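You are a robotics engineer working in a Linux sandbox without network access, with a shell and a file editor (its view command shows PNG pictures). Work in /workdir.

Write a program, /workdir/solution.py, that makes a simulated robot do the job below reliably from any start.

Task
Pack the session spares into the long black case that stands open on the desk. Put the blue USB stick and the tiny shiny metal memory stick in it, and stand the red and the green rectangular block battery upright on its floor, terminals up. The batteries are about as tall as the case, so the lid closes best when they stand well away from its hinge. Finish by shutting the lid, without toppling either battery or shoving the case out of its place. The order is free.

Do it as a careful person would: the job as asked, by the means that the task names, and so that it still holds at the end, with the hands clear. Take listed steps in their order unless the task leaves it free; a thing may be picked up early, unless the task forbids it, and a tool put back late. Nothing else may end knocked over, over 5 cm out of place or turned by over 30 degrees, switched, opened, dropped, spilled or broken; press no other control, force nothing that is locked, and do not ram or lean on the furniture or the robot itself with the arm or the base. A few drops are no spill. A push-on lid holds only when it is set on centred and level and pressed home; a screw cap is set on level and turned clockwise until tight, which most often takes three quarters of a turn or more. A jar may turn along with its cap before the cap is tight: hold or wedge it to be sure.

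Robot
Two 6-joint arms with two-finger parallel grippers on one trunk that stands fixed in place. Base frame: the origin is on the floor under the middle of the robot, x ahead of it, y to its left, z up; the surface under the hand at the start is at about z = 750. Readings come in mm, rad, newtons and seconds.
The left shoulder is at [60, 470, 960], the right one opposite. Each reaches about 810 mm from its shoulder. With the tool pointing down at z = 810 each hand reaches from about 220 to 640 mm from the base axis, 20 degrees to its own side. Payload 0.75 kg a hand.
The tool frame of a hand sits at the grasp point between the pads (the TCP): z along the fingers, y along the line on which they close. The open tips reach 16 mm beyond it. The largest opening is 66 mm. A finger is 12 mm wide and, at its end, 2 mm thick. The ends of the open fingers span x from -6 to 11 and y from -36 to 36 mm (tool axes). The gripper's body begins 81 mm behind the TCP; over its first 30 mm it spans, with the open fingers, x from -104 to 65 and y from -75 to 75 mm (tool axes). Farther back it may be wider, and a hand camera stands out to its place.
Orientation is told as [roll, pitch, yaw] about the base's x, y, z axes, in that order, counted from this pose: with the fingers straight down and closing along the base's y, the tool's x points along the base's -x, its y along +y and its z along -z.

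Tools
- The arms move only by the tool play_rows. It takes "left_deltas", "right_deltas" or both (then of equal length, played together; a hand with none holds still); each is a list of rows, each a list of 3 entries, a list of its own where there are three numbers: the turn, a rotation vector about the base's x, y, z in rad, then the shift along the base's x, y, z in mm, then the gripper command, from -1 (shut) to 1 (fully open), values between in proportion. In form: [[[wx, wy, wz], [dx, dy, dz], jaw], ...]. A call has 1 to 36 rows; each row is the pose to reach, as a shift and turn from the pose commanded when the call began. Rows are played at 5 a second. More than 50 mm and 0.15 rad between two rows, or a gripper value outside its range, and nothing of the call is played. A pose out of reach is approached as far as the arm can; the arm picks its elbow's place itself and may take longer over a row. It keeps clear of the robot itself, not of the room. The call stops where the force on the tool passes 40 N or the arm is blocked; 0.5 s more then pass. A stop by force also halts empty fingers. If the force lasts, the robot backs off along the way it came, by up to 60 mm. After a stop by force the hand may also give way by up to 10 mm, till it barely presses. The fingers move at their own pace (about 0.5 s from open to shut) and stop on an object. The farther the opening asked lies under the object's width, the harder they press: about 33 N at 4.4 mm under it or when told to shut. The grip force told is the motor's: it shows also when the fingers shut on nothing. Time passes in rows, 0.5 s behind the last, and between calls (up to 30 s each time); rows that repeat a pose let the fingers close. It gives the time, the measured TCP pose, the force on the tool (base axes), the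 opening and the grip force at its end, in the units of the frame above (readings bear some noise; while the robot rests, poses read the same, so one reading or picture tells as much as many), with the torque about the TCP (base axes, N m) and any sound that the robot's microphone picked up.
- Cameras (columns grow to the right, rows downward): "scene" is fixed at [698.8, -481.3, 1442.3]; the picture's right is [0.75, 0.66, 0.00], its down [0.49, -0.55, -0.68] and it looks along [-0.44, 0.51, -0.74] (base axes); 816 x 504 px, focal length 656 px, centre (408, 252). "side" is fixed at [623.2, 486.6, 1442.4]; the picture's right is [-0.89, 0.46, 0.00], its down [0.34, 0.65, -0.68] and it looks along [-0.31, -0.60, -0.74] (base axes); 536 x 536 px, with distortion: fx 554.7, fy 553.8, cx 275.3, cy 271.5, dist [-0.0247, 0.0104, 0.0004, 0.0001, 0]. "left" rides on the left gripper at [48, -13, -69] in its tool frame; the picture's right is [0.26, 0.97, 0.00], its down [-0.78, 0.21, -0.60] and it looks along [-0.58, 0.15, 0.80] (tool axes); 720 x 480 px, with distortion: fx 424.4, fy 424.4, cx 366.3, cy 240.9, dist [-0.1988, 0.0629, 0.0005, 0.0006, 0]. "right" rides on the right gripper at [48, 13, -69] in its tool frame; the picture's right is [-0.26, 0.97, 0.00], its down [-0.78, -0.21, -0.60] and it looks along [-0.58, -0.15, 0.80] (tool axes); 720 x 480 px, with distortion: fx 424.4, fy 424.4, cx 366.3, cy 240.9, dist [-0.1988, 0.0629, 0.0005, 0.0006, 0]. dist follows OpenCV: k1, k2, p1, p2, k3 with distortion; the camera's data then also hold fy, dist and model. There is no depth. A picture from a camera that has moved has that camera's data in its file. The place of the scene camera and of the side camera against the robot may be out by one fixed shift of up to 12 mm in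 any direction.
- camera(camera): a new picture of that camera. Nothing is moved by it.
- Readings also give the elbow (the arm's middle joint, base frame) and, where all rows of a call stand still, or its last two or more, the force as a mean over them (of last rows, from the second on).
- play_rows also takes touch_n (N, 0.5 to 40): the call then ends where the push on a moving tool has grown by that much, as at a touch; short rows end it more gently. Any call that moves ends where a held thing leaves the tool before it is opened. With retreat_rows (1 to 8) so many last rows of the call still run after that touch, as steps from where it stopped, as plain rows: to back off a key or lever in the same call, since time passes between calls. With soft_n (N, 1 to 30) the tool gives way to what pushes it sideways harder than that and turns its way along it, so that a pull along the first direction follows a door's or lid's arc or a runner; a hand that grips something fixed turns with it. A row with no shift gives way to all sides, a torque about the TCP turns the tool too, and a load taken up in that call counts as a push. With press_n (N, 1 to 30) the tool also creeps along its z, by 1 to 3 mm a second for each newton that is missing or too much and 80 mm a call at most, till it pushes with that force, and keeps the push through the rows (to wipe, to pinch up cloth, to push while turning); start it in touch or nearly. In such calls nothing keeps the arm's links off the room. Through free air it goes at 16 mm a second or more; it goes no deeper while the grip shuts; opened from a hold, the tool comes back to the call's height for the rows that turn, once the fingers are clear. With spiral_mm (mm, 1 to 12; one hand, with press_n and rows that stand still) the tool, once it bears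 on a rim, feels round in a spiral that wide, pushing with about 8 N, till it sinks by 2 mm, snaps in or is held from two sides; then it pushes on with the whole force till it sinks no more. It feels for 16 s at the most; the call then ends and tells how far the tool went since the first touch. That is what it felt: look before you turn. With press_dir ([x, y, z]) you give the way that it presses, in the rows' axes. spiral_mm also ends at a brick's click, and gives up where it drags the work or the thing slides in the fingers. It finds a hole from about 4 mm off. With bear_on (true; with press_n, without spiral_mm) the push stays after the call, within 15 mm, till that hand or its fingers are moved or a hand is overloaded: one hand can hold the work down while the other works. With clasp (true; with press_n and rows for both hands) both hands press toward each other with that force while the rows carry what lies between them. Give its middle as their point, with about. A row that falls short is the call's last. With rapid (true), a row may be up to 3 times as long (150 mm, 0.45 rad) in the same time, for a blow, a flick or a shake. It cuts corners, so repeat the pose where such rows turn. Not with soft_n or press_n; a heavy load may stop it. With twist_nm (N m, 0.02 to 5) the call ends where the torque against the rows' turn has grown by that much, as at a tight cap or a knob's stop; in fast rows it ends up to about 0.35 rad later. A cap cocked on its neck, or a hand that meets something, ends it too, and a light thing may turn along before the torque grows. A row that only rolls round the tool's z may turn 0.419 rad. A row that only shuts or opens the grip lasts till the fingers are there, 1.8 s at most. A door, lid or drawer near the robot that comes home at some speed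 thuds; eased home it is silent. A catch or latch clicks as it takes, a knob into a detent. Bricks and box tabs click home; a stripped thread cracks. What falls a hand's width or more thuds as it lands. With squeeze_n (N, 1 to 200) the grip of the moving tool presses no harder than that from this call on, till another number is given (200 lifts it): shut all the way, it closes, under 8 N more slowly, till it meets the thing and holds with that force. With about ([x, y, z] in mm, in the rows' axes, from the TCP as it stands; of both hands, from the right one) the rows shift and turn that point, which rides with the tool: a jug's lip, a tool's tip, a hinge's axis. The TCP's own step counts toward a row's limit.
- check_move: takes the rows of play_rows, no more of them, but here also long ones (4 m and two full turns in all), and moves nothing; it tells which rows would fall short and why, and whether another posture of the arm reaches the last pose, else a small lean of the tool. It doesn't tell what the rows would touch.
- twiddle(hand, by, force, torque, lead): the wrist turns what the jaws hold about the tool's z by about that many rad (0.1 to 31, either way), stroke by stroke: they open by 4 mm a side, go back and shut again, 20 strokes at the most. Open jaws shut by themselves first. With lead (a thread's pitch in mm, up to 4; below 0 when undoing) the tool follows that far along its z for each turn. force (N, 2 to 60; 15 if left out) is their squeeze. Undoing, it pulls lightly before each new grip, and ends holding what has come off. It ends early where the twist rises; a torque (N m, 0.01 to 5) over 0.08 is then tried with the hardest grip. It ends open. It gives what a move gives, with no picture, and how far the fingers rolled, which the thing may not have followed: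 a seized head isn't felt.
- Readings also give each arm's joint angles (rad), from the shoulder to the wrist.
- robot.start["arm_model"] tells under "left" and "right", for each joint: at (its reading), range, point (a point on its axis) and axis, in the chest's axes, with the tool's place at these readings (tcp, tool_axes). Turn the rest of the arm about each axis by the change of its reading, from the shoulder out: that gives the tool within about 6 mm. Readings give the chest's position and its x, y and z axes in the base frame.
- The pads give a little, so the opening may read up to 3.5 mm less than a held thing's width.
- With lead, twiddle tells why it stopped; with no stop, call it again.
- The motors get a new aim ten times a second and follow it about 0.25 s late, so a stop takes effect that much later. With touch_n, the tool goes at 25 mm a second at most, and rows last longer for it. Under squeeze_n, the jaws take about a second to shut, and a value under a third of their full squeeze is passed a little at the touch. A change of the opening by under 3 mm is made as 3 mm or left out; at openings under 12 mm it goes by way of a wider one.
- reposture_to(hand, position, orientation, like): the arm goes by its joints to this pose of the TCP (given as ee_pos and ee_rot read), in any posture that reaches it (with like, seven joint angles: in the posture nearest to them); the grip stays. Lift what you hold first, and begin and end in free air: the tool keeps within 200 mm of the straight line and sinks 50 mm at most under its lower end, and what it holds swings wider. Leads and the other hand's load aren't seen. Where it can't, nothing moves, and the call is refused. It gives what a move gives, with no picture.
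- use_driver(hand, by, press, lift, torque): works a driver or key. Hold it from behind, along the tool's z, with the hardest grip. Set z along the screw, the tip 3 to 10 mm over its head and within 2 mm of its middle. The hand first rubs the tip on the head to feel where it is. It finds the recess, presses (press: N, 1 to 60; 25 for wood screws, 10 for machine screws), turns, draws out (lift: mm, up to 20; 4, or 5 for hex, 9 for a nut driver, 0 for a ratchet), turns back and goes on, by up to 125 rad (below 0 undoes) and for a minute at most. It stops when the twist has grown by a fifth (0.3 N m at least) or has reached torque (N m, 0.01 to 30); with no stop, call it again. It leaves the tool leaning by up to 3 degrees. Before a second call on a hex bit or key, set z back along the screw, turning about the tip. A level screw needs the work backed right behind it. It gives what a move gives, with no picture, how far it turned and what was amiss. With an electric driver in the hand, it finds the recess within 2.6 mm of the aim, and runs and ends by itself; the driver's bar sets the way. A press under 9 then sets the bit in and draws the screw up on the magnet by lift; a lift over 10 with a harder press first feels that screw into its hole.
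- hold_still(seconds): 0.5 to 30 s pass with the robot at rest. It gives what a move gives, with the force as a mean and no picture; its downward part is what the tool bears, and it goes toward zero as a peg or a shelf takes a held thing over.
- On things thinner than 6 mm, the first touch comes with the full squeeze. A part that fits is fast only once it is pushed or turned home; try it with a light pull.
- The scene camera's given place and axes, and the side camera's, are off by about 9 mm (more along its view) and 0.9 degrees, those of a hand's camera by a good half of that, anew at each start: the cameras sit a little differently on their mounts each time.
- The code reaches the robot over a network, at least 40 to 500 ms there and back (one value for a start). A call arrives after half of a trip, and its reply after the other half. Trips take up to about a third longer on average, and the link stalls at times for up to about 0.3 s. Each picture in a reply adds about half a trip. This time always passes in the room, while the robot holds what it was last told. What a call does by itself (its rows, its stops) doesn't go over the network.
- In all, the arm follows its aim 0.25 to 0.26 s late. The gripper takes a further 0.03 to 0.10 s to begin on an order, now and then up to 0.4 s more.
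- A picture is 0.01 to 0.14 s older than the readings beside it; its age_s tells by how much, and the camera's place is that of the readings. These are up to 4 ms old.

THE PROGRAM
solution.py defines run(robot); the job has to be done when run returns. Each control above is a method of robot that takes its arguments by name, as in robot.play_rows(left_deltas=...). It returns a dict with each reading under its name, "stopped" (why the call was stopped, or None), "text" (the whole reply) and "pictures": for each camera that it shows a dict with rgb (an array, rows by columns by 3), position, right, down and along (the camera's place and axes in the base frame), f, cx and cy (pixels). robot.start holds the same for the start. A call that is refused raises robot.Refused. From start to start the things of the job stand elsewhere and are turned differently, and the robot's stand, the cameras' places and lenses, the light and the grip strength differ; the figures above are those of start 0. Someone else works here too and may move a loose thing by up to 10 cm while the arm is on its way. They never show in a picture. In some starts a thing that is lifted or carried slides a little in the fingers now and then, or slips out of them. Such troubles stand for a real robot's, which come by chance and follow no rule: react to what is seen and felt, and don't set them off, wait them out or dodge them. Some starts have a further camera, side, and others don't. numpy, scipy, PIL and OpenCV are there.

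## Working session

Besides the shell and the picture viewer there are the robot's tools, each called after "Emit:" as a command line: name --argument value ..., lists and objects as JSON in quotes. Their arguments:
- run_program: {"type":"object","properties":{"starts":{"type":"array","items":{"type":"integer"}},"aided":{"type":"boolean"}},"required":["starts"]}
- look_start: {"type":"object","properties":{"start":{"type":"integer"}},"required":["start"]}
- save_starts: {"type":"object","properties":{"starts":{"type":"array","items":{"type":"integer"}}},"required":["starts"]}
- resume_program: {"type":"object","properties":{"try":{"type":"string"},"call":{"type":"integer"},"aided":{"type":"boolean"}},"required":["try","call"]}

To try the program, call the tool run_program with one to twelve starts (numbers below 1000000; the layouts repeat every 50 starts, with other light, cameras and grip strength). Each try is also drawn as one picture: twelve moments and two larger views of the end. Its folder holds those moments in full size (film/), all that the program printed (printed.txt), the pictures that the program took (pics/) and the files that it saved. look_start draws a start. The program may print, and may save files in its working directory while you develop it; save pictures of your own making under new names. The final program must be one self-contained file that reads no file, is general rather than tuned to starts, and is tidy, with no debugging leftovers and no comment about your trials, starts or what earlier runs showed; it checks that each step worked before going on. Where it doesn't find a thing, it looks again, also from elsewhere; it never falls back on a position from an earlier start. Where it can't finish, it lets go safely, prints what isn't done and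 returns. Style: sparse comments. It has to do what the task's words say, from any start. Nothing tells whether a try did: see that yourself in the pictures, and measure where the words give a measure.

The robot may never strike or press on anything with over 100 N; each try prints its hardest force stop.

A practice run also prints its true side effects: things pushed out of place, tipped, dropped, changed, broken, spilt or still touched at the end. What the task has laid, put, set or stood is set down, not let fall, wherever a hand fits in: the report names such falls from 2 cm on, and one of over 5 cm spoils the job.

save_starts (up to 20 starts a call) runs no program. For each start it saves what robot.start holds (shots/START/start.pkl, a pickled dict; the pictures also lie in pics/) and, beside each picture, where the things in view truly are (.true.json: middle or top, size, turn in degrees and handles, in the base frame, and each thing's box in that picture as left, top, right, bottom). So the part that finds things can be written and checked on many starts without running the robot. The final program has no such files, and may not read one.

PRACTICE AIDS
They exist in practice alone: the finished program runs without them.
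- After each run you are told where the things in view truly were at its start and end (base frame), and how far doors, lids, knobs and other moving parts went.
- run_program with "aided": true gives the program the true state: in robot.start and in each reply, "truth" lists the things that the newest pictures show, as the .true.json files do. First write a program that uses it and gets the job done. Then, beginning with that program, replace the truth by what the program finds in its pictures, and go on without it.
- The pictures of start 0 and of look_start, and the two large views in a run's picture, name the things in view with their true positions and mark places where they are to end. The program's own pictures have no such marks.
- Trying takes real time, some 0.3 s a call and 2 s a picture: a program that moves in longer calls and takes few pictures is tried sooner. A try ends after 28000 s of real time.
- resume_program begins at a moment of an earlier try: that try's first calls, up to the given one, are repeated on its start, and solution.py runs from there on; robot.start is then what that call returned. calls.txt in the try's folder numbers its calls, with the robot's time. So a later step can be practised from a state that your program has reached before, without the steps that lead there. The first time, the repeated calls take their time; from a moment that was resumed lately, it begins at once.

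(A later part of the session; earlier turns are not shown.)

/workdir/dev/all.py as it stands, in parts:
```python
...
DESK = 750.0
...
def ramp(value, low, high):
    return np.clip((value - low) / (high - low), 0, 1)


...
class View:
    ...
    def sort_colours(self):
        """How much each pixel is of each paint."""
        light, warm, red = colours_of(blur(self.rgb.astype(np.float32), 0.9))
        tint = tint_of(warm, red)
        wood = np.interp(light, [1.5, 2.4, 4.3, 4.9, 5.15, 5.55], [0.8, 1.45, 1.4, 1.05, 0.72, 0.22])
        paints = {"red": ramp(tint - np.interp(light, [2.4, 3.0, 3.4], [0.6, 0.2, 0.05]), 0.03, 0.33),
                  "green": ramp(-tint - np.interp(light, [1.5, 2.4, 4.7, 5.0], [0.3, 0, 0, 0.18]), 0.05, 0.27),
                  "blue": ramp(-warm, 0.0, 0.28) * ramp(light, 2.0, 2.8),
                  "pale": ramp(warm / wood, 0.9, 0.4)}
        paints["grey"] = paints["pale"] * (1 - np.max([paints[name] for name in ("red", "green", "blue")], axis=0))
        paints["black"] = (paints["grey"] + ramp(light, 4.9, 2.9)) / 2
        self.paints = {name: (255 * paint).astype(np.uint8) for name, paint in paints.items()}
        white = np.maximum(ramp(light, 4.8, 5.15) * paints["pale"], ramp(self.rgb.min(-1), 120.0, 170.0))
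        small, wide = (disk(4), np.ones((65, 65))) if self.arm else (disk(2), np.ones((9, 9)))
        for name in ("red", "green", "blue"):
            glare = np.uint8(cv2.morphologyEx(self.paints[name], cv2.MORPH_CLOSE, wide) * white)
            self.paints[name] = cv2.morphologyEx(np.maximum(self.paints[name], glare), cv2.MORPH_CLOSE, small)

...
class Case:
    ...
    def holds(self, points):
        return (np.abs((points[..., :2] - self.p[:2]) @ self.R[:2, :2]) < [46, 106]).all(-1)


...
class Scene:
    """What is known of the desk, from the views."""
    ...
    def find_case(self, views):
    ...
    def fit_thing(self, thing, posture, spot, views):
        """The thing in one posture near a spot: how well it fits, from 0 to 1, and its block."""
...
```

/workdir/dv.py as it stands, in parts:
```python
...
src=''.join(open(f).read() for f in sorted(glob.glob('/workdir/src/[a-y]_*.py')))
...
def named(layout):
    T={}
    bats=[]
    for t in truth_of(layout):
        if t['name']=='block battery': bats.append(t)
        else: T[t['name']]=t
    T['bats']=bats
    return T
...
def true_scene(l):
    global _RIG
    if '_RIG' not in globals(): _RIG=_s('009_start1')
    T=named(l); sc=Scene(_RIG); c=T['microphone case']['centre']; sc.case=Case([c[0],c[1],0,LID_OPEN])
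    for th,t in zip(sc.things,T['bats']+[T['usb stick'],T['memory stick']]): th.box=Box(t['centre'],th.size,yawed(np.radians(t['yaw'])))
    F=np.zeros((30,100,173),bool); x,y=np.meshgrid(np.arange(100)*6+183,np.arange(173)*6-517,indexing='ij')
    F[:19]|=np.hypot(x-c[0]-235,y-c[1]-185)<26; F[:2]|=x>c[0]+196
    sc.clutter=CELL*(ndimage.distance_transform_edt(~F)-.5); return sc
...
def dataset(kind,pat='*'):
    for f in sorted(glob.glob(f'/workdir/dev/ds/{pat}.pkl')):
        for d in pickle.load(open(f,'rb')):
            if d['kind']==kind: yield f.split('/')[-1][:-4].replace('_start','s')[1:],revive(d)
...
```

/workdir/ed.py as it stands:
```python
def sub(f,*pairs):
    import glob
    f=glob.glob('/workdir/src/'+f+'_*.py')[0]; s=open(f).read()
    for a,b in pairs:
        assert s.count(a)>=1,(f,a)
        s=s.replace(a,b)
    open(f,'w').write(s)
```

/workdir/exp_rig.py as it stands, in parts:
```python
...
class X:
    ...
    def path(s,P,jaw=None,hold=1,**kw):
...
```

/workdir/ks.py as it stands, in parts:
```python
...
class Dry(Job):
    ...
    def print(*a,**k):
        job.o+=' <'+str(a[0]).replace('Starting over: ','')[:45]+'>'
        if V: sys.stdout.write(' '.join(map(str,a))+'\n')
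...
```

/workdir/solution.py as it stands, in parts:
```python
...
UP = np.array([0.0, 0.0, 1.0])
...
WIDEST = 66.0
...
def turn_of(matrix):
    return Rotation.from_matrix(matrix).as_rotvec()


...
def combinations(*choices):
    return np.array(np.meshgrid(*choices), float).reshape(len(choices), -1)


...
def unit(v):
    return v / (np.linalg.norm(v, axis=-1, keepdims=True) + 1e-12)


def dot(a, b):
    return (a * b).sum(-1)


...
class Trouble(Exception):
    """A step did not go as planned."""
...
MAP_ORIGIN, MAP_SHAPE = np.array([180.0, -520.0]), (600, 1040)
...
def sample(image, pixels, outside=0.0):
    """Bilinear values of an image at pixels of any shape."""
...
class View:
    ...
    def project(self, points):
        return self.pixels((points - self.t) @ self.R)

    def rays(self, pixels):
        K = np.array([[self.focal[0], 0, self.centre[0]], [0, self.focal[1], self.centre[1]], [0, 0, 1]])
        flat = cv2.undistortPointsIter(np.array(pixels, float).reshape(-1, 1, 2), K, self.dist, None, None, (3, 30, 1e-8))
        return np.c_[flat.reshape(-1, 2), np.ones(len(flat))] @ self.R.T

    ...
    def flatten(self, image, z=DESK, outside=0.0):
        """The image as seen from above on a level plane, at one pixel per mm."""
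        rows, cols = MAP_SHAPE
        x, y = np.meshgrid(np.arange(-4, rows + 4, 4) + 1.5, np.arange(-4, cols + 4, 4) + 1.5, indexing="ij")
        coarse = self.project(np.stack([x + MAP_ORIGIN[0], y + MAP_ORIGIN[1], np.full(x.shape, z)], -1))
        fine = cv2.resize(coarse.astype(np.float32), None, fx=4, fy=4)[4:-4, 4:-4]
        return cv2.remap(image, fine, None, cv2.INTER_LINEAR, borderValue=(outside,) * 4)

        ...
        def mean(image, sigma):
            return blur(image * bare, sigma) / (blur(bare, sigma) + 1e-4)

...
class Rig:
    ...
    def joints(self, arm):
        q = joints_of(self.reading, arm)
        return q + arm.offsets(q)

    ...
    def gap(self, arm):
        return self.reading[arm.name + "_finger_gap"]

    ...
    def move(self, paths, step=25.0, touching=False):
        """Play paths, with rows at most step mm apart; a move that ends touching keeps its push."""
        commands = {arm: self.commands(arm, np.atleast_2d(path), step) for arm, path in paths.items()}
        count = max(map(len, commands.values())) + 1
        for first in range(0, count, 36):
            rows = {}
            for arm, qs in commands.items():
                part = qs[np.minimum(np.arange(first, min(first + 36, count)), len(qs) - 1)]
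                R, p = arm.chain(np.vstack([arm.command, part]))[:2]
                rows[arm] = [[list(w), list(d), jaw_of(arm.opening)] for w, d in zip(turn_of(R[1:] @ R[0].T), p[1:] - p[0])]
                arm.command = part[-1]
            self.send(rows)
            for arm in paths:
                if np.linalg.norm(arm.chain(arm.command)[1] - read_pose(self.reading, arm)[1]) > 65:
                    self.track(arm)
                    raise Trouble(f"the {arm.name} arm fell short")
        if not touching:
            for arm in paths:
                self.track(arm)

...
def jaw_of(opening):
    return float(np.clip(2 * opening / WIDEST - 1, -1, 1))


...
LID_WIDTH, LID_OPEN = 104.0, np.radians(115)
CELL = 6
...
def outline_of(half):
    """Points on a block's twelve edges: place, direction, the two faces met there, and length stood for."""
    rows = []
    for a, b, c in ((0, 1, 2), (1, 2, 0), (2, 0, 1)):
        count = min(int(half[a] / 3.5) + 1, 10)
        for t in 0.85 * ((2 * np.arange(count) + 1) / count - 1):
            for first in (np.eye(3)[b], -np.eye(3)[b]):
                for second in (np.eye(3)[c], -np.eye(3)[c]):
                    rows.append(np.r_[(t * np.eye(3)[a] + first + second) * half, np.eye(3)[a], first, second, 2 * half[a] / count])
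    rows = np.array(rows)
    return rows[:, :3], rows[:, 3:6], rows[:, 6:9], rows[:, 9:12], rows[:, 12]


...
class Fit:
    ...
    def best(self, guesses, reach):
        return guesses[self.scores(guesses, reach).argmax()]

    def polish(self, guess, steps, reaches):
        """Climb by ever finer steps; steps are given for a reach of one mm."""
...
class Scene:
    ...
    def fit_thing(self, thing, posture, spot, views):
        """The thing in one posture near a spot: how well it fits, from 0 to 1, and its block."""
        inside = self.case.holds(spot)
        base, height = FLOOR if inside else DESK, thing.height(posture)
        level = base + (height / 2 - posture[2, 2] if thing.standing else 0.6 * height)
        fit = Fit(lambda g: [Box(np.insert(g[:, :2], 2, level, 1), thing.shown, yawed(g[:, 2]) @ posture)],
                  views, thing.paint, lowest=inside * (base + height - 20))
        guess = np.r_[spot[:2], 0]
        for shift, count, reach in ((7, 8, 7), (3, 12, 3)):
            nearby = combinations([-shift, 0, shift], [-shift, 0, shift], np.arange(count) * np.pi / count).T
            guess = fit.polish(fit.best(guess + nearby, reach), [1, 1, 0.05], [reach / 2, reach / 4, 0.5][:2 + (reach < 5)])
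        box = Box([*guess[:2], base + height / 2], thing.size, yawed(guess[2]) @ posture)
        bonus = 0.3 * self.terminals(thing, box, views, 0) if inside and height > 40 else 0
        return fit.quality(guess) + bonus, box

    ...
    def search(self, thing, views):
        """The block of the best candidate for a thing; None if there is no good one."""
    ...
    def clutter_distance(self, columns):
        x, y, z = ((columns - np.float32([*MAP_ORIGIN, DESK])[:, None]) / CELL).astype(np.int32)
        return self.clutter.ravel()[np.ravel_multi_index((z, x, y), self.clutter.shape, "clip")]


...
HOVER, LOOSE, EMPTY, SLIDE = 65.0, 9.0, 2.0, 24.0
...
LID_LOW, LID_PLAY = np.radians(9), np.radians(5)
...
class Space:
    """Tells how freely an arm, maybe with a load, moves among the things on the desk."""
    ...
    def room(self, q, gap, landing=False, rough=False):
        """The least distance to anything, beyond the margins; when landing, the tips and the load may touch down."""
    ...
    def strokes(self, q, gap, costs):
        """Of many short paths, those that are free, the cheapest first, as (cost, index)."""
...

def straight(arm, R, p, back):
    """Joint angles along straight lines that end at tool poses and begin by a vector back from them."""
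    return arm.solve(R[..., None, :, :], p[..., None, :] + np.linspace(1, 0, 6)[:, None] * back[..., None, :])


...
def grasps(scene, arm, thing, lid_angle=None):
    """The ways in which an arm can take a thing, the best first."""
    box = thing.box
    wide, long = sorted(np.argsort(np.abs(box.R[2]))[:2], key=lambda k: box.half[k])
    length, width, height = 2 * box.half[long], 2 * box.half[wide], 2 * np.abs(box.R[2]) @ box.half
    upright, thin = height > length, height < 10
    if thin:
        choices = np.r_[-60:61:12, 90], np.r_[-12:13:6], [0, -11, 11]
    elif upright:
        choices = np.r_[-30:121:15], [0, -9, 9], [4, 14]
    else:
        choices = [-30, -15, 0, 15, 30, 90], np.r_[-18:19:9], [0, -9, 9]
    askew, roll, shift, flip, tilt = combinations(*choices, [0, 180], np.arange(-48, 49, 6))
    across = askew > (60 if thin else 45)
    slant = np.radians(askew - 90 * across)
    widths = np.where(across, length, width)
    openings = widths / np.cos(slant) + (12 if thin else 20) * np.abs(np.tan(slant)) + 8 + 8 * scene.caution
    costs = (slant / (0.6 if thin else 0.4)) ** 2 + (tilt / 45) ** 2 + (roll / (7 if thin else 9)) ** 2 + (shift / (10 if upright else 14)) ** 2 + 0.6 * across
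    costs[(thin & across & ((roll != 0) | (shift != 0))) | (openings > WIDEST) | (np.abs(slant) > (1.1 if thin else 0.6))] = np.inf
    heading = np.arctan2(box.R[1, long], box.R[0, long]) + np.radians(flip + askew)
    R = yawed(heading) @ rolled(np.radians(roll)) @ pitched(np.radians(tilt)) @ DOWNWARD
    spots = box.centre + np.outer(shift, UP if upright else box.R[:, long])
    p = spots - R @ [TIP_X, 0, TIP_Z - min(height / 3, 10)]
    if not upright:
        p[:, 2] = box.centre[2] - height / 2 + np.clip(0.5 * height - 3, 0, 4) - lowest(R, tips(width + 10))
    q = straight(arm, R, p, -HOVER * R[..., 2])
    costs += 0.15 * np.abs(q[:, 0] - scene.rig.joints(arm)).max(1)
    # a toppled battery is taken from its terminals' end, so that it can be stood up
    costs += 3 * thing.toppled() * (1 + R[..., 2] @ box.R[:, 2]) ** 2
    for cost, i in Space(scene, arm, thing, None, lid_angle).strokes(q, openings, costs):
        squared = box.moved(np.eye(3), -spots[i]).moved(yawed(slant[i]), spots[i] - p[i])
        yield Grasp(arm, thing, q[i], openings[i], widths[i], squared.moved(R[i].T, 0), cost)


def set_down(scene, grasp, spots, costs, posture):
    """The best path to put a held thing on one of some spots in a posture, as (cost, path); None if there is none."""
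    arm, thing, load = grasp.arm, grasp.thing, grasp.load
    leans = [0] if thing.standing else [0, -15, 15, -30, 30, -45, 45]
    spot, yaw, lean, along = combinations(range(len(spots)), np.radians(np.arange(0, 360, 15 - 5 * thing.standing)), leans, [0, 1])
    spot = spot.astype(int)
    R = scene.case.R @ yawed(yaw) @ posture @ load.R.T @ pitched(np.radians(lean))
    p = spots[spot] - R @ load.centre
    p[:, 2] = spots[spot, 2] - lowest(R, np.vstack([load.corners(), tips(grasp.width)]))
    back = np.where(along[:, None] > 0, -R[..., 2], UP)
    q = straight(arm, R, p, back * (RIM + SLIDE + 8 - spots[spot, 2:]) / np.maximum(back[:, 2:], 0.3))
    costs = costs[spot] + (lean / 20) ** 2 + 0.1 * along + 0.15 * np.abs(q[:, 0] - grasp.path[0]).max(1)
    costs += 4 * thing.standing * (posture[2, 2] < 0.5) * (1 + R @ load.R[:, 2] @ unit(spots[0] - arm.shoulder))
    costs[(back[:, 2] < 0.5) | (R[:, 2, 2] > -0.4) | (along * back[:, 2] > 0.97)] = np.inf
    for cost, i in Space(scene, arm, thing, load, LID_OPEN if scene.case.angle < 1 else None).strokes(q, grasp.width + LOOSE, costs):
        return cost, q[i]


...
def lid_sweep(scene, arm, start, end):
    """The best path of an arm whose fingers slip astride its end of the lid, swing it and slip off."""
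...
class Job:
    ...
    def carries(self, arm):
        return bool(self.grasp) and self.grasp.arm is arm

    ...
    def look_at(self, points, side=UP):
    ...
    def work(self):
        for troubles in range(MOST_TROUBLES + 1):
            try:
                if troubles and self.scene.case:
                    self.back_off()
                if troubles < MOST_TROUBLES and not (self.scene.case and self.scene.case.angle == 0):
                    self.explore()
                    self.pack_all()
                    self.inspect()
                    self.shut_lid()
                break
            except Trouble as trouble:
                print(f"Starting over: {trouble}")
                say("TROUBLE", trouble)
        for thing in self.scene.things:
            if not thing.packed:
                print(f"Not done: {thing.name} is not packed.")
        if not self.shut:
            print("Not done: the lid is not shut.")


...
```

```bash
cd /workdir && export OMP_NUM_THREADS=1; cat > t27.py <<'E'
exec(open('dv.py').read())
var=sys.argv[1]
if var!='0':
    s2=src.replace('(1 - np.max([paints[name] for name in ("red", "green", "blue")], axis=0))','ramp(np.max([paints[name] for name in ("red", "green", "blue")], axis=0), 1, 0.4)'); assert s2!=src
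    exec(compile(s2,'x','exec'))
def say(*a):
    global Q
    if a[0]=='case': Q=a[2]
for run,d in dataset('first','*_first'):
    sc=Scene(None); sc.case=d['case']; V=d['views']; T=named(d['layout']); th=sc.things[3]
    t=T['memory stick']['centre'][:2]+sc.case.p[:2]-T['microphone case']['centre'][:2]
    spots=sc.spots('grey',DESK+3,V); spots=spots[~sc.case.holds(spots)][:12]
    F=[sc.fit_thing(th,np.eye(3),s,V) for s in spots]
    tr=[(q,i) for i,(q,b) in enumerate(F) if np.linalg.norm(b.centre[:2]-t)<14]; fa=[q for q,b in F if np.linalg.norm(b.centre[:2]-t)>=14]
    s=Scene(None); s.find_case(V); n=s.case.numbers
    print('%-6s %.2f #%d false %.2f case %4.1f %4.1f %4.1f q%2.0f'%(run[:6],*max(tr,default=(0,-1)),max(fa,default=0),*(n[:2]-T['microphone case']['centre'][:2]),np.degrees(n[2]),Q),flush=True)
E
(python t27.py 0 > dev/o0.txt 2>&1 &  python t27.py 1 > dev/o1.txt 2>&1; wait); paste dev/o0.txt <(cut -c7- dev/o1.txt)
```

```text
09s27_ 0.82 #4 false 0.40 case -1.7 -1.0  0.0 q21	 0.83 #1 false 0.40 case -1.7 -1.0  0.0 q21
09s31_ 0.67 #1 false 0.38 case -2.3 -3.3 -0.2 q19	 0.71 #1 false 0.37 case -2.3 -3.3 -0.5 q19
09s36_ 0.84 #0 false 0.34 case -0.8  3.8  0.8 q14	 0.85 #0 false 0.36 case -0.7  3.7  0.8 q15
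09s38_ 0.78 #4 false 0.45 case  1.5 -5.2  0.0 q21	 0.78 #4 false 0.44 case  1.5 -4.5 -0.3 q21
10s0_f 0.85 #0 false 0.38 case  5.5 -2.2  0.0 q23	 0.86 #4 false 0.38 case  5.5 -2.2  0.0 q23
12s12_ 0.83 #1 false 0.37 case  3.7  2.5  0.5 q21	 0.85 #1 false 0.38 case  3.0  2.5  0.5 q21
12s1_f 0.78 #4 false 0.56 case -3.0 -1.5  0.0 q23	 0.79 #4 false 0.52 case -3.0 -1.5  0.0 q23
12s4_f 0.85 #2 false 0.37 case -3.0 -6.7 -1.0 q23	 0.85 #2 false 0.37 case -3.0 -6.7 -1.0 q23
14s3_f 0.81 #3 false 0.44 case -7.0 -0.7  0.2 q22	 0.82 #2 false 0.44 case -7.0 -0.7  0.2 q23
14s7_f 0.83 #2 false 0.35 case -2.3  3.7  0.2 q18	 0.92 #1 false 0.37 case -2.3  3.7  0.2 q18
15s10_ 0.87 #3 false 0.39 case -3.7 -1.7 -0.3 q23	 0.88 #3 false 0.45 case -3.7 -1.7 -0.3 q23
15s11_ 0.92 #2 false 0.38 case -4.7 -2.2 -0.3 q20	 0.92 #2 false 0.38 case -4.7 -2.2 -0.3 q21
15s13_ 0.85 #1 false 0.45 case -3.3 -1.5 -0.5 q21	 0.87 #1 false 0.41 case -3.3 -1.5 -0.5 q22
15s15_ 0.84 #2 false 0.34 case  1.5 -1.5  0.0 q21	 0.85 #4 false 0.36 case  1.5 -1.5  0.0 q22
15s16_ 0.82 #4 false 0.37 case -3.0  0.8  0.5 q14	 0.83 #4 false 0.40 case -3.0  0.8  0.5 q14
15s5_f 0.86 #2 false 0.47 case  3.0  0.0  0.2 q17	 0.89 #0 false 0.51 case  3.0  0.0  0.2 q17
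15s6_f 0.87 #3 false 0.41 case  6.8 -3.0  0.0 q20	 0.87 #3 false 0.38 case  6.8 -3.0  0.0 q20
15s8_f 0.84 #3 false 0.36 case  0.7 -0.8  0.3 q16	 0.84 #4 false 0.35 case  0.7 -0.7  0.2 q16
15s9_f 0.84 #3 false 0.37 case  4.5  4.5  0.5 q20	 0.84 #2 false 0.39 case  4.5  4.5  0.5 q21
16s17_ 0.90 #2 false 0.38 case  5.5  1.5  0.2 q21	 0.90 #2 false 0.40 case  5.5  1.5  0.0 q22
16s18_ 0.87 #2 false 0.43 case  0.8  4.5  0.0 q21	 0.87 #2 false 0.42 case  0.8  4.5  0.0 q21
16s23_ 0.84 #3 false 0.39 case -5.2  0.2  0.0 q24	 0.85 #4 false 0.38 case -5.2  0.2  0.0 q25
17s14_ 0.66 #3 false 0.42 case  4.5 -0.8  1.0 q16	 0.67 #3 false 0.43 case  4.5 -0.8  1.0 q16
17s19_ 0.69 #2 false 0.37 case  1.2  4.5  0.3 q19	 0.70 #1 false 0.37 case  1.2  4.5  0.3 q19
17s20_ 0.70 #4 false 0.39 case -1.5 -0.8 -0.5 q23	 0.70 #4 false 0.37 case -1.5 -1.5 -0.3 q23
17s21_ 0.79 #4 false 0.39 case -0.2  1.2 -0.5 q20	 0.79 #4 false 0.38 case -0.2  0.5 -0.2 q21
17s22_ 0.79 #1 false 0.42 case -1.8 -1.8 -0.2 q19	 0.81 #1 false 0.42 case -1.8 -1.8 -0.2 q19
17s2_f 0.78 #3 false 0.39 case  1.7  3.2  0.6 q23	 0.79 #1 false 0.40 case  1.7  3.2  0.6 q23
18s24_ 0.93 #0 false 0.38 case -4.8  2.2  0.0 q19	 0.93 #0 false 0.34 case -4.7  2.2  0.0 q20
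18s25_ 0.90 #1 false 0.38 case  3.3  0.0  0.2 q21	 0.90 #1 false 0.38 case  3.3  0.0  0.2 q20
18s26_ 0.64 #3 false 0.37 case -7.7 -5.5 -0.3 q23	 0.65 #3 false 0.37 case -7.7 -6.2 -0.0 q23
18s27_ 0.76 #3 false 0.40 case -1.7 -1.0  0.2 q20	 0.77 #1 false 0.39 case -1.7 -1.0  0.2 q20
18s28_ 0.90 #2 false 0.41 case  0.8  3.7  0.3 q15	 0.91 #2 false 0.38 case  0.8  3.7  0.3 q15
19s29_ 0.81 #2 false 0.35 case  3.5 -2.2 -0.3 q20	 0.81 #2 false 0.36 case  3.5 -2.2 -0.3 q20
19s30_ 0.81 #4 false 0.47 case -0.7 -4.0 -0.3 q20	 0.83 #3 false 0.53 case -0.7 -4.0 -0.3 q20
19s31_ 0.68 #4 false 0.38 case -2.3 -3.3 -0.2 q19	 0.74 #1 false 0.38 case -2.2 -2.6 -0.7 q18
19s32_ 0.72 #2 false 0.40 case -1.5  0.0 -0.3 q23	 0.74 #2 false 0.41 case -1.5  0.0 -0.3 q23
19s33_ 0.85 #0 false 0.39 case -3.7 -2.3 -0.2 q19	 0.85 #0 false 0.37 case -3.7 -2.3 -0.2 q19
19s34_ 0.87 #1 false 0.34 case -1.7  7.5  0.3 q22	 0.87 #1 false 0.35 case -1.7  7.5  0.3 q22
20s31_ 0.74 #1 false 0.38 case -2.3 -3.3 -0.5 q19	 0.78 #1 false 0.38 case -2.3 -3.3 -0.5 q20
20s35_ 0.84 #1 false 0.41 case -3.0 -3.7  0.2 q22	 0.85 #0 false 0.39 case -3.0 -3.7  0.2 q22
20s36_ 0.85 #0 false 0.35 case -0.8  3.8  0.8 q17	 0.87 #0 false 0.37 case -0.8  3.8  0.8 q17
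20s37_ 0.78 #0 false 0.36 case  4.0  1.5  0.0 q22	 0.79 #0 false 0.36 case  4.0  1.5  0.0 q21
20s38_ 0.77 #4 false 0.44 case  2.3 -5.2 -0.3 q23	 0.78 #4 false 0.44 case  2.3 -5.2 -0.3 q23
20s39_ 0.82 #0 false 0.46 case  7.8  6.7  0.5 q19	 0.83 #0 false 0.47 case  7.8  6.7  0.5 q20
21s52_ 0.83 #1 false 0.38 case  1.0  3.2  0.8 q23	 0.85 #0 false 0.49 case  1.0  3.2  0.8 q24
21s64_ 0.63 #4 false 0.36 case  4.5 -0.7  0.5 q18	 0.66 #4 false 0.36 case  4.5 -0.7  0.5 q19
21s68_ 0.80 #4 false 0.42 case  2.2  5.2  0.0 q19	 0.86 #3 false 0.52 case  2.3  5.2  0.0 q19
21s70_ 0.71 #3 false 0.44 case -2.3 -2.2 -0.5 q21	 0.72 #3 false 0.49 case -2.3 -2.2 -0.5 q21
21s78_ 0.87 #4 false 0.43 case  0.0  4.5  0.2 q18	 0.88 #3 false 0.40 case  0.0  4.5  0.2 q18
21s79_ 0.80 #0 false 0.46 case  3.2 -1.5 -0.2 q22	 0.81 #0 false 0.50 case  3.2 -1.5 -0.2 q23
21s81_ 0.55 #4 false 0.36 case -2.0 -3.0 -0.3 q17	 0.74 #4 false 0.37 case -2.0 -3.0 -0.3 q18
21s89_ 0.92 #0 false 0.46 case  7.0  6.8  0.8 q23	 0.92 #0 false 0.46 case  7.0  6.8  0.8 q23
```

```bash
cd /workdir && python - <<'E'
from ed import sub
sub('b',('''        paints["grey"] = paints["pale"] * (1 - np.max([paints[name] for name in ("red", "green", "blue")], axis=0))
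''','''        paints["grey"] = paints["pale"] * ramp(np.max([paints[name] for name in COLOURS], axis=0), 1, 0.4)
'''),('''        for name in ("red", "green", "blue"):
            glare''','''        for name in COLOURS:
            glare'''),('''MAP_ORIGIN, MAP_SHAPE = np.array([180.0, -520.0]), (600, 1040)
''','''MAP_ORIGIN, MAP_SHAPE = np.array([180.0, -520.0]), (600, 1040)
COLOURS = ("red", "green", "blue")
'''))
E
cat > fin.sh <<'E'
cd /workdir; cat src/[a-y]_*.py | grep -v '^ *say(' > solution.py; python -c "import ast;ast.parse(open('solution.py').read())"
E
sh fin.sh; grep -n "say" solution.py; awk 'length>120{print FILENAME": "FNR": "length": "$0}' src/*.py; python -m pyflakes solution.py 2>&1 | head; python -m black --version; python -m pycodestyle --version
```

```text
src/a_geom.py: 168: 121:             lean = np.arccos(wrist[..., 2] / span) - np.arccos((upper ** 2 + span ** 2 - fore ** 2) / (2 * upper * span))
src/b_view.py: 79: 122:         flat = cv2.undistortPointsIter(np.array(pixels, float).reshape(-1, 1, 2), K, self.dist, None, None, (3, 30, 1e-8))
src/b_view.py: 114: 122:             rim = (hull[:, None] + np.linspace(0, 1, 16)[:, None] * (np.roll(hull, -1, 0) - hull)[:, None]).reshape(-1, 2)
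src/b_view.py: 200: 122:             found.append([i, j, i + y - reach + shift[0], j + x - reach + shift[1], *np.linalg.cholesky(sharp).T.ravel()])
src/b_view.py: 287: 121:         onto = np.concatenate([np.broadcast_to(np.eye(2), (len(rays), 2, 2)), -rays[:, :2, None] / rays[:, 2:, None]], 2)
src/c_rig.py: 74: 124:                 rows[arm] = [[list(w), list(d), jaw_of(arm.opening)] for w, d in zip(turn_of(R[1:] @ R[0].T), p[1:] - p[0])]
src/c_rig.py: 135: 134:     turns = np.maximum(np.linalg.norm(turn_of(R[1:] @ R[:-1].transpose(0, 2, 1)), axis=1), 0.7 * np.abs(np.diff(path, axis=0)).max(1))
src/d_scene.py: 18: 132:                     rows.append(np.r_[(t * np.eye(3)[a] + first + second) * half, np.eye(3)[a], first, second, 2 * half[a] / count])
src/d_scene.py: 28: 124:     weight = length * np.linalg.norm(normals, axis=-1) * ((dot(first, eye - points) > 0) != (dot(second, eye - points) > 0))
src/d_scene.py: 129: 121:         self.name, self.paint, self.size, self.shown, self.standing = name, paint, np.array(size, float), shown, standing
src/d_scene.py: 233: 124:             guess = fit.polish(fit.best(guess + nearby, reach), [1, 1, 0.05], [reach / 2, reach / 4, 0.5][:2 + (reach < 5)])
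src/d_scene.py: 250: 129:                 along, across = np.abs(np.gradient(sample(light, pixels))) * sample(view.clear, pixels) * self.case.holds(points)
src/d_scene.py: 275: 130:             in_sight = sample(view.clear, pixels).mean() > 0.8 and depth < min(sample(view.depth, view.project(top) / 3) + 5, 220)
src/d_scene.py: 317: 127:             odd = (np.max([view.paints[name] for name in ("grey", "red", "green")], axis=0) > 70) & (view.paints["blue"] < 128)
src/d_scene.py: 322: 124:             flat = [view.flatten(mark, DESK + height)[CELL // 2::CELL, CELL // 2::CELL] for view, mark in zip(views, marks)]
src/e_plan.py: 45: 129:             distance, low, high = self.scene.clutter_distance(columns), columns.min(1, initial=1e4), columns.max(1, initial=-1e4)
src/e_plan.py: 164: 159:     costs = (slant / (0.6 if thin else 0.4)) ** 2 + (tilt / 45) ** 2 + (roll / (7 if thin else 9)) ** 2 + (shift / (10 if upright else 14)) ** 2 + 0.6 * across
src/e_plan.py: 165: 131:     costs[(thin & across & ((roll != 0) | (shift != 0))) | (openings > WIDEST) | (np.abs(slant) > (1.1 if thin else 0.6))] = np.inf
src/e_plan.py: 185: 131:     spot, yaw, lean, along = combinations(range(len(spots)), np.radians(np.arange(0, 360, 15 - 5 * thing.standing)), leans, [0, 1])
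src/e_plan.py: 195: 133:     for cost, i in Space(scene, arm, thing, load, LID_OPEN if scene.case.angle < 1 else None).strokes(q, grasp.width + LOOSE, costs):
src/e_plan.py: 214: 123:     flip, dip, veer, radius = combinations([1, -1], np.radians([22, 28, 34]), np.radians(np.arange(-30, 31, 10)), [88, 78])
src/e_plan.py: 222: 130:     costs = (veer / 0.4) ** 2 + np.abs(dip - 0.49) * 3 + (88 - radius) / 20 + 0.1 * np.abs(q[:, 0] - scene.rig.joints(arm)).max(1)
src/e_plan.py: 234: 123:     """The arm and joint angles that give a hand's camera the best sight of a point from a side; None if there are none."""
src/e_plan.py: 243: 129:         costs = np.where(hidden, np.inf, 8 * (1 - sight @ side) + 2 * far + 0.2 * np.abs(q[:, 0] - scene.rig.joints(arm)).max(1))
src/f_job.py: 133: 128:             say("choose", thing.name, posture is None, scene.caution, [(o[0], o[1].cost, o[1].arm.name, o[3]) for o in options])
src/f_job.py: 243: 123:                 sides = (self.look_at([thing.box.centre + 10 * UP], unit(UP + [-0.2, lean, 0])) for lean in (0, 0.7, -0.7))
src/f_job.py: 254: 122:         arm = min(self.arms, key=lambda arm: (lid_sweep(scene, arm, scene.case.angle, LID_LOW + LID_PLAY) or [np.inf])[0])
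src/f_job.py: 279: 133:             if arm is not self.lid_holder and (self.carries(arm) or Space(self.scene, arm).room(rig.joints(arm), rig.gap(arm)) < 15):
python3.13: No module named pyflakes
python3.13: No module named black
python3.13: No module named pycodestyle
```

```bash
cd /workdir && cp -r src src_bak21 && python - <<'E'
from ed import sub
sub('a',('''            lean = np.arccos(wrist[..., 2] / span) - np.arccos((upper ** 2 + span ** 2 - fore ** 2) / (2 * upper * span))
''','''            opening = np.arccos((upper ** 2 + span ** 2 - fore ** 2) / (2 * upper * span))
            lean = np.arccos(wrist[..., 2] / span) - opening
'''))
sub('b',('''        flat = cv2.undistortPointsIter(np.array(pixels, float).reshape(-1, 1, 2), K, self.dist, None, None, (3, 30, 1e-8))
''','''        pixels = np.array(pixels, float).reshape(-1, 1, 2)
        flat = cv2.undistortPointsIter(pixels, K, self.dist, None, None, (3, 30, 1e-8))
'''),('''            rim = (hull[:, None] + np.linspace(0, 1, 16)[:, None] * (np.roll(hull, -1, 0) - hull)[:, None]).reshape(-1, 2)
''','''            rim = np.linspace(hull, np.roll(hull, -1, 0), 16, axis=1, dtype=float).reshape(-1, 2)
'''),('''            found.append([i, j, i + y - reach + shift[0], j + x - reach + shift[1], *np.linalg.cholesky(sharp).T.ravel()])
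''','''            found.append([i, j, *(shift + [i + y - reach, j + x - reach]), *np.linalg.cholesky(sharp).T.ravel()])
'''),('''        onto = np.concatenate([np.broadcast_to(np.eye(2), (len(rays), 2, 2)), -rays[:, :2, None] / rays[:, 2:, None]], 2)
''','''        onto = np.concatenate([np.tile(np.eye(2), (len(rays), 1, 1)), -rays[:, :2, None] / rays[:, 2:, None]], 2)
'''))
sub('c',('''                rows[arm] = [[list(w), list(d), jaw_of(arm.opening)] for w, d in zip(turn_of(R[1:] @ R[0].T), p[1:] - p[0])]
''','''                turns, shifts = turn_of(R[1:] @ R[0].T), p[1:] - p[0]
                rows[arm] = [[list(w), list(d), jaw_of(arm.opening)] for w, d in zip(turns, shifts)]
'''),('''    turns = np.maximum(np.linalg.norm(turn_of(R[1:] @ R[:-1].transpose(0, 2, 1)), axis=1), 0.7 * np.abs(np.diff(path, axis=0)).max(1))
''','''    turns = np.linalg.norm(turn_of(R[1:] @ R[:-1].transpose(0, 2, 1)), axis=1)
    turns = np.maximum(turns, 0.7 * np.abs(np.diff(path, axis=0)).max(1))
'''),('''        commands = {arm: self.commands(arm, np.atleast_2d(path), step) for arm, path in paths.items()}
''','''        if not all(np.isfinite(path).all() for path in paths.values()):
            raise Trouble("a pose is out of reach")
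        commands = {arm: self.commands(arm, np.atleast_2d(path), step) for arm, path in paths.items()}
'''))
sub('d',('''    rows = []
    for a, b, c in ((0, 1, 2), (1, 2, 0), (2, 0, 1)):
        count = min(int(half[a] / 3.5) + 1, 10)
        for t in 0.85 * ((2 * np.arange(count) + 1) / count - 1):
            for first in (np.eye(3)[b], -np.eye(3)[b]):
                for second in (np.eye(3)[c], -np.eye(3)[c]):
                    rows.append(np.r_[(t * np.eye(3)[a] + first + second) * half, np.eye(3)[a], first, second, 2 * half[a] / count])
''','''    rows = []
    for k in range(3):
        along, b, c = np.roll(np.eye(3), -k, 0)
        count = min(int(half[k] / 3.5) + 1, 10)
        for t, first, second in product(0.85 * ((2 * np.arange(count) + 1) / count - 1), (b, -b), (c, -c)):
            rows.append(np.r_[(t * along + first + second) * half, along, first, second, 2 * half[k] / count])
'''),('''    weight = length * np.linalg.norm(normals, axis=-1) * ((dot(first, eye - points) > 0) != (dot(second, eye - points) > 0))
''','''    on_outline = (dot(first, eye - points) > 0) != (dot(second, eye - points) > 0)
    weight = length * np.linalg.norm(normals, axis=-1) * on_outline
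'''),('''        self.name, self.paint, self.size, self.shown, self.standing = name, paint, np.array(size, float), shown, standing
''','''        self.name, self.paint, self.standing = name, paint, standing
        self.size, self.shown = np.array(size, float), shown
'''),('''        for shift, count, reach in ((7, 8, 7), (3, 12, 3)):
            nearby = combinations([-shift, 0, shift], [-shift, 0, shift], np.arange(count) * np.pi / count).T
            guess = fit.polish(fit.best(guess + nearby, reach), [1, 1, 0.05], [reach / 2, reach / 4, 0.5][:2 + (reach < 5)])
''','''        for reach, count, finer in ((7, 8, [3.5, 1.75]), (3, 12, [1.5, 0.75, 0.5])):
            nearby = combinations([-reach, 0, reach], [-reach, 0, reach], np.arange(count) * np.pi / count).T
            guess = fit.polish(fit.best(guess + nearby, reach), [1, 1, 0.05], finer)
'''),('''                along, across = np.abs(np.gradient(sample(light, pixels))) * sample(view.clear, pixels) * self.case.holds(points)
''','''                floor = sample(view.clear, pixels) * self.case.holds(points)
                along, across = np.abs(np.gradient(sample(light, pixels))) * floor
'''),('''            in_sight = sample(view.clear, pixels).mean() > 0.8 and depth < min(sample(view.depth, view.project(top) / 3) + 5, 220)
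            if in_sight and unit(view.t - top) @ box.R[:, 2] > 0.45:
''','''            in_sight = depth < min(sample(view.depth, view.project(top) / 3) + 5, 220)
            if in_sight and sample(view.clear, pixels).mean() > 0.8 and unit(view.t - top) @ box.R[:, 2] > 0.45:
'''),('''            odd = (np.max([view.paints[name] for name in ("grey", "red", "green")], axis=0) > 70) & (view.paints["blue"] < 128)
''','''            odd = np.max([view.paints[name] for name in ("grey", "red", "green")], axis=0) > 70
            odd &= view.paints["blue"] < 128
'''),('''            flat = [view.flatten(mark, DESK + height)[CELL // 2::CELL, CELL // 2::CELL] for view, mark in zip(views, marks)]
            return np.moveaxis(sum(flat), -1, 0)
''','''            cells = np.s_[CELL // 2::CELL, CELL // 2::CELL]
            return np.moveaxis(sum(view.flatten(mark, DESK + height)[cells] for view, mark in zip(views, marks)), -1, 0)
'''))
sub('e',('''            distance, low, high = self.scene.clutter_distance(columns), columns.min(1, initial=1e4), columns.max(1, initial=-1e4)
''','''            distance = self.scene.clutter_distance(columns)
            low, high = columns.min(1, initial=1e4), columns.max(1, initial=-1e4)
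'''),('''    if thin:
        choices = np.r_[-60:61:12, 90], np.r_[-12:13:6], [0, -11, 11]
    elif upright:
        choices = np.r_[-30:121:15], [0, -9, 9], [4, 14]
    else:
        choices = [-30, -15, 0, 15, 30, 90], np.r_[-18:19:9], [0, -9, 9]
''','''    # the turns, rolls and shifts to try, and how much of each is still easy
    if thin:
        choices, easy = (np.r_[-60:61:12, 90], np.r_[-12:13:6], [0, -11, 11]), (0.6, 7, 14)
    elif upright:
        choices, easy = (np.r_[-30:121:15], [0, -9, 9], [4, 14]), (0.4, 9, 10)
    else:
        choices, easy = ([-30, -15, 0, 15, 30, 90], np.r_[-18:19:9], [0, -9, 9]), (0.4, 9, 14)
'''),('''    costs = (slant / (0.6 if thin else 0.4)) ** 2 + (tilt / 45) ** 2 + (roll / (7 if thin else 9)) ** 2 + (shift / (10 if upright else 14)) ** 2 + 0.6 * across
    costs[(thin & across & ((roll != 0) | (shift != 0))) | (openings > WIDEST) | (np.abs(slant) > (1.1 if thin else 0.6))] = np.inf
''','''    costs = ((np.c_[slant, roll, shift] / easy) ** 2).sum(1) + (tilt / 45) ** 2 + 0.6 * across
    costs[(openings > WIDEST) | (np.abs(slant) > (1.1 if thin else 0.6))] = np.inf
    costs[thin & across & ((roll != 0) | (shift != 0))] = np.inf
'''),('''    leans = [0] if thing.standing else [0, -15, 15, -30, 30, -45, 45]
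    spot, yaw, lean, along = combinations(range(len(spots)), np.radians(np.arange(0, 360, 15 - 5 * thing.standing)), leans, [0, 1])
''','''    step, leans = (10, [0]) if thing.standing else (15, [0, -15, 15, -30, 30, -45, 45])
    spot, yaw, lean, along = combinations(range(len(spots)), np.radians(np.arange(0, 360, step)), leans, [0, 1])
'''),('''    for cost, i in Space(scene, arm, thing, load, LID_OPEN if scene.case.angle < 1 else None).strokes(q, grasp.width + LOOSE, costs):
''','''    space = Space(scene, arm, thing, load, LID_OPEN if scene.case.angle < 1 else None)
    for cost, i in space.strokes(q, grasp.width + LOOSE, costs):
'''),('''    flip, dip, veer, radius = combinations([1, -1], np.radians([22, 28, 34]), np.radians(np.arange(-30, 31, 10)), [88, 78])
''','''    flip, dip, veer, radius = combinations([1, -1], np.radians([22, 28, 34]), np.radians(np.r_[-30:31:10]), [88, 78])
'''),('''    costs = (veer / 0.4) ** 2 + np.abs(dip - 0.49) * 3 + (88 - radius) / 20 + 0.1 * np.abs(q[:, 0] - scene.rig.joints(arm)).max(1)
''','''    costs = (veer / 0.4) ** 2 + np.abs(dip - 0.49) * 3 + (88 - radius) / 20 + 0.1 * travel(scene, arm, q)
'''),('''    """The arm and joint angles that give a hand's camera the best sight of a point from a side; None if there are none."""
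''','''    """The arm and joint angles for the best sight of a point from a side; None if there are none."""
'''),('''        costs = np.where(hidden, np.inf, 8 * (1 - sight @ side) + 2 * far + 0.2 * np.abs(q[:, 0] - scene.rig.joints(arm)).max(1))
''','''        costs = np.where(hidden, np.inf, 8 * (1 - sight @ side) + 2 * far + 0.2 * travel(scene, arm, q))
'''),('''    costs += 0.15 * np.abs(q[:, 0] - scene.rig.joints(arm)).max(1)
    # a toppled''','''    costs += 0.15 * travel(scene, arm, q)
    # a toppled'''),('''def straight(arm, R, p, back):''','''def travel(scene, arm, paths):
    """The largest turn of a joint from where the arm is now to the start of each path."""
    return np.abs(paths[:, 0] - scene.rig.joints(arm)).max(1)


def straight(arm, R, p, back):'''))
sub('f',('''                sides = (self.look_at([thing.box.centre + 10 * UP], unit(UP + [-0.2, lean, 0])) for lean in (0, 0.7, -0.7))
''','''                top = thing.box.centre + 10 * UP
                sides = (self.look_at([top], unit(UP + [-0.2, lean, 0])) for lean in (0, 0.7, -0.7))
'''),('''        arm = min(self.arms, key=lambda arm: (lid_sweep(scene, arm, scene.case.angle, LID_LOW + LID_PLAY) or [np.inf])[0])
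''','''        sweeps = {arm: lid_sweep(scene, arm, scene.case.angle, LID_LOW + LID_PLAY) for arm in self.arms}
        arm = min(sweeps, key=lambda arm: sweeps[arm][0] if sweeps[arm] else np.inf)
'''),('''            if arm is not self.lid_holder and (self.carries(arm) or Space(self.scene, arm).room(rig.joints(arm), rig.gap(arm)) < 15):
''','''            hemmed_in = Space(self.scene, arm).room(rig.joints(arm), rig.gap(arm)) < 15
            if arm is not self.lid_holder and (self.carries(arm) or hemmed_in):
'''),('''            except Trouble as trouble:''','''            except (Trouble, ValueError) as trouble:'''))
E
sh fin.sh;  awk 'length>120{print FILENAME": "FNR": "length": "$0}' solution.py; python - <<'E'
import ast,re,collections
s=open('/workdir/solution.py').read(); t=ast.parse(s)
cnt=collections.Counter(re.findall(r'[A-Za-z_]\w*',re.sub(r'""".*?"""|#[^\n]*','',s,flags=re.S)))
print([k for k,v in cnt.items() if v==1 and (re.search(r'(def|class|import) .*\b%s\b'%k,s) or re.search(r'\b%s\b[\w, .]* = '%k,s))])
for f in ast.walk(t):
    if isinstance(f,ast.FunctionDef):
        st={n.id for n in ast.walk(f) if isinstance(n,ast.Name) and isinstance(n.ctx,ast.Store)}|{a.arg for a in f.args.args}
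        ld={n.id for n in ast.walk(f) if isinstance(n,ast.Name) and isinstance(n.ctx,ast.Load)}
        if st-ld-{'_'}: print(f.name,st-ld)
E
```

```text
['numpy', 'Exception', 'run']
rest {'self'}
terminals {'self'}
```

```bash
cd /workdir && export OMP_NUM_THREADS=1; (python ks.py moved 0:20 > dev/o0.txt 2>&1 &  python ks.py moved 20:40 > dev/o1.txt 2>&1; wait); cat dev/o0.txt dev/o1.txt | cut -c1-260
```

```text
 0 58,155 141,152 14,-217 -5,-309 |mr  0.1 t12 h 1   6,-50|Ur  0.0 t 0 h 1  -0,-20|rl  2.6 t11 h18 -18, 30|gl  3.3 t24 h29  -6, 70 146s 22s
 1 -6,324 108,222 -4,-262 73,-264 |Ur  0.0 t 0 h 1  -0,-60|mr  0.7 t 6 h-0   0,-30|rl  0.2 t12 h18 -14, 30|gl  0.5 t12 h18 -10, 80 141s 23s
 2 28,230 90,88 -12,-283 82,18 |Ur  0.0 t 6 h 2  -0,-50 <the memory stick is out of reach> <the memory stick is out of reach>|rl  0.4 t18 h19 -10, 30|glL 6.4 t15 h28 -18, 70 <Not done: the memory stick is not packed.> 154s 7s
 3 -10,257 161,113 101,-131 -19,-306 |mr  0.1 t12 h 1   6,-50|Ur  1.1 t36 h 4   6,-30|rl  0.2 t 6 h18 -14, 30|glL 3.2 t30 h29 -14, 70 181s 17s
 4 47,161 109,88 90,-165 52,-317 |mr  0.0 t 6 h 0  -0,-50|Ur  1.4 t19 h 4  -0,-70|rl  1.1 t18 h19 -10, 30|glL 1.8 t 0 h18 -10, 80 182s 17s
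 5 25,185 150,180 -2,-378 28,-245 |Ur  0.0 t 6 h 2  -0,-50|mr  0.2 t12 h 1   6,-10|rl  0.6 t 0 h18 -18, 30|gl  1.4 t12 h18  -6, 80 148s 15s
 6 -8,193 143,33 53,-248 124,-299 |Ur  0.0 t 6 h 2  -0,-50|mr  0.1 t12 h 1   6,-10|rl  0.2 t 6 h18 -14, 30|glL 1.9 t24 h19  -6, 70 176s 17s
 7 30,145 124,150 -58,-202 141,-214 |Ur  0.0 t 6 h 1  -0,-50|mr  0.0 t 6 h-0  -0,-10|rl  0.7 t12 h18 -14, 30|glL 0.7 t 0 h18 -10, 80 171s 18s
 8 4,285 109,175 28,-183 -42,-218 |mr  0.0 t 6 h-0  -0,-50|Ur  0.4 t 6 h 1  -0,-10|rl  0.2 t 0 h18 -18, 30|gl  0.2 t 6 h18 -10, 80 146s 12s
 9 25,176 91,124 133,-237 92,-239 |mr  0.1 t12 h 1  -6,-60|Ur  0.0 t 6 h 2  -0,-30|rl  0.6 t 0 h18 -18, 30|glL 1.1 t 6 h18 -10, 80 176s 15s
10 27,162 140,191 42,-155 39,-284 |mr  0.0 t 6 h-0  -0,-60|Ur  2.0 t19 h 4  -0,-30|rl  1.3 t20 h19 -10, 30|gl  1.8 t36 h20  50,230|gl  0.2 t12 h18 -10, 80 168s 21s
11 83,199 127,78 93,-172 -52,-186 |mr  0.0 t 6 h-0  -0,-60|Ur  0.7 t24 h 3  -0,-40|rl  1.2 t11 h18 -14, 30|glL 1.8 t24 h19  -6, 70 177s 13s
12 -18,327 61,243 22,-343 162,-117 |Ur  0.0 t 6 h 1  -0,-50|mr  4.5 t42 h 4  -0,-30|rl  0.8 t18 h18 -10, 40|gl  0.2 t12 h18 -10, 80 145s 19s
13 53,150 102,186 41,-198 79,-80 |Ur  0.1 t 6 h 1  -0,-50|mrL 8.9 t19 h 2   0,-10|rl  2.0 t15 h18 -22, 40|gl  0.3 t 6 h18 -10, 80 173s 10s
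14 -54,240 148,134 28,-205 145,-357 |Ur  0.0 t 6 h 2  -0,-50|mr  0.1 t12 h 0   6,-10|rl  0.2 t 0 h18 -18, 30|gl  3.9 t26 h29 -22, 80 147s 16s
15 -46,142 56,240 -24,-178 71,-334 |mr  0.0 t 6 h 0  -0,-50|Ur  0.0 t 6 h 2  -0,-10|rl  1.2 t 0 h18 -18, 30|gl  0.2 t 0 h18 -10, 80 147s 14s
16 -29,147 141,156 81,-194 140,-54 |Ur  0.2 t12 h 2  -0,-60|mrL 2.1 t30 h 2   6,-20|rl  0.2 t 0 h18 -18, 30|glL 0.8 t 6 h18 -10, 80 209s 19s
17 -29,235 23,170 16,-223 125,-87 |Ur  0.0 t 6 h 2  -0,-60|mrL 1.2 t30 h 2   6,-20|rl  0.5 t12 h18 -14, 30|gl  0.7 t12 h18 -10, 80 180s 19s
18 11,210 17,263 143,-102 76,-270 |mr  0.0 t 6 h 0  -0,-60|UrL 3.1 t36 h 6   0,-40|gl  0.2 t12 h18 -14, 30|rl  0.2 t 6 h18 -10, 80 172s 22s
19 -28,245 95,244 -37,-295 127,-190 |Ur  0.1 t 6 h 1  -0,-50|mr  1.4 t 8 h 1  -0,-10|rl  0.3 t12 h18 -14, 30|gl  0.2 t 0 h18 -10, 80 144s 18s
20 -8,228 120,282 -65,-134 81,-380 |Ur  1.5 t24 h 3  -0,-60|mr  0.0 t 0 h-1   6,-30|rl  0.2 t12 h18 -14, 30|gl  0.6 t12 h18 -10, 80 143s 29s
21 4,178 79,102 -53,-263 147,-188 |Ur  0.0 t 6 h 2  -0,-50|mr  0.1 t12 h 1   6,-10|rl  0.3 t18 h18 -10, 30|glL 4.7 t20 h29 -18, 70 184s 16s
22 16,177 75,172 51,-188 95,-136 |Ur  0.2 t 6 h 1  -0,-50|mr  1.0 t30 h 2   6, -0|rl  0.2 t12 h18 -14, 50|gl  0.8 t12 h18 -10, 80 150s 10s
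23 -25,145 58,212 -64,-382 109,-7 |Ur  0.0 t 6 h 2  -0,-50 <the memory stick is out of reach> <the memory stick is out of reach>|rl  1.9 t20 h19 -10, 30|gl  1.4 t24 h19  -6, 70 <Not done: the memory stick is not packed.> 120s 10s
24 -21,182 96,70 98,-266 -20,-239 |mr  0.1 t12 h 1   6,-50|Ur  0.0 t 0 h 1  -0,-20|rl  0.2 t 6 h18 -14, 30|glL 5.2 t12 h28 -10, 80 173s 11s
25 -2,219 101,184 42,-318 -32,-224 |mr  0.1 t12 h 1   6,-50|Ur  0.0 t 0 h 1  -0,-20|rl  0.2 t12 h18 -14, 30|gl  1.3 t 0 h18 -10, 80 142s 15s
26 -31,162 5,211 32,-157 112,-258 |Ur  1.0 t 9 h 3  -0,-60|mr  0.3 t 6 h 0  -0,-20|gl  0.3 t18 h19 -10, 30|rl  0.2 t 6 h18 -10, 80 148s 17s
27 -44,163 106,240 53,-228 146,-175 |Ur  0.0 t 6 h 2  -0,-50|mr  1.3 t12 h 1   6,-10|rl  0.3 t18 h19 -10, 30|gl  0.2 t12 h18 -10, 80 151s 17s
28 -41,208 96,195 137,-273 -57,-289 |mr  0.0 t 6 h 0  -0,-50|Ur  0.0 t 6 h 1  -0,-10|rl  0.2 t 0 h18 -18, 30|gl  0.2 t 0 h18 -10, 80 145s 12s
29 98,200 79,124 158,-108 -32,-250 |mr  0.1 t12 h 1   6,-50|Ur  2.6 t37 h 6   0,-70|rl  0.5 t18 h19 -10, 30|glL 2.1 t 0 h18  -6, 80 175s 21s
30 -53,228 101,179 10,-334 140,-173 |Ur  0.0 t 6 h 1  -0,-50|mr  1.3 t30 h 2   6, -0|rl  0.3 t18 h18 -10, 50|gl  2.9 t24 h29 -10, 80 153s 15s
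31 47,170 86,115 86,-184 15,-249 |mr  0.1 t12 h 1  -6,-60|Ur  0.3 t18 h 3  -0,-30|rl  0.5 t 6 h18 -14, 20|glL 0.2 t12 h18 -22, 70 184s 13s
32 -19,218 25,284 9,-361 112,-102 |Ur  0.0 t 0 h 1  -0,-60|mrL 1.6 t36 h 2   6,-30|rl  0.2 t12 h18 -14, 30|gl  0.2 t 6 h18 -10, 80 173s 23s
33 51,151 108,103 115,-331 86,-288 |mr  0.2 t 0 h-1   6,-60|Ur  0.7 t12 h 2   0,-40|rl  2.6 t24 h29 -18, 30|glL 4.1 t30 h29  -6, 70 172s 24s
34 35,264 53,199 72,-320 -42,-243 |mr  0.1 t12 h 1   6,-50|Ur  0.0 t 0 h 1  -0,-20|rl  0.2 t12 h18 -14, 30|gl  0.2 t 0 h18 -10, 80 139s 16s
35 -22,221 112,167 36,-244 104,-334 |Ur  0.0 t 0 h 1  -0,-60|mr  0.8 t 6 h 0   0,-30|rl  0.2 t12 h18 -14, 30|gl  3.0 t24 h29  -6, 80 140s 25s
36 69,218 92,31 33,-193 97,-210 |Ur  0.0 t 6 h 1  -0,-50|mr  0.0 t 6 h-0  -0,-10|rl  0.2 t 0 h18 -18, 30|glL 3.6 t18 h28  -6, 80 176s 15s
37 31,248 73,286 46,-237 142,-324 |Ur  0.0 t 6 h 2  -0,-50|mr  0.1 t 0 h-1   6,-10|rl  0.3 t12 h18 -14, 30|gl  0.2 t 0 h18 -10, 80 146s 16s
38 -30,243 105,125 46,-285 149,-92 |Ur  0.0 t 0 h 1  -0,-60|mr  4.2 t48 h 3   6,-40|rl  0.3 t12 h18 -14, 30|glL 3.3 t24 h29 -18, 70 172s 22s
39 -40,159 98,263 -9,-360 104,-186 |Ur  0.0 t 6 h 2  -0,-50|mr  1.8 t19 h 2   6,-10|rl  0.2 t 0 h18 -18, 30|gl  0.2 t 0 h18 -10, 80 147s 18s
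```

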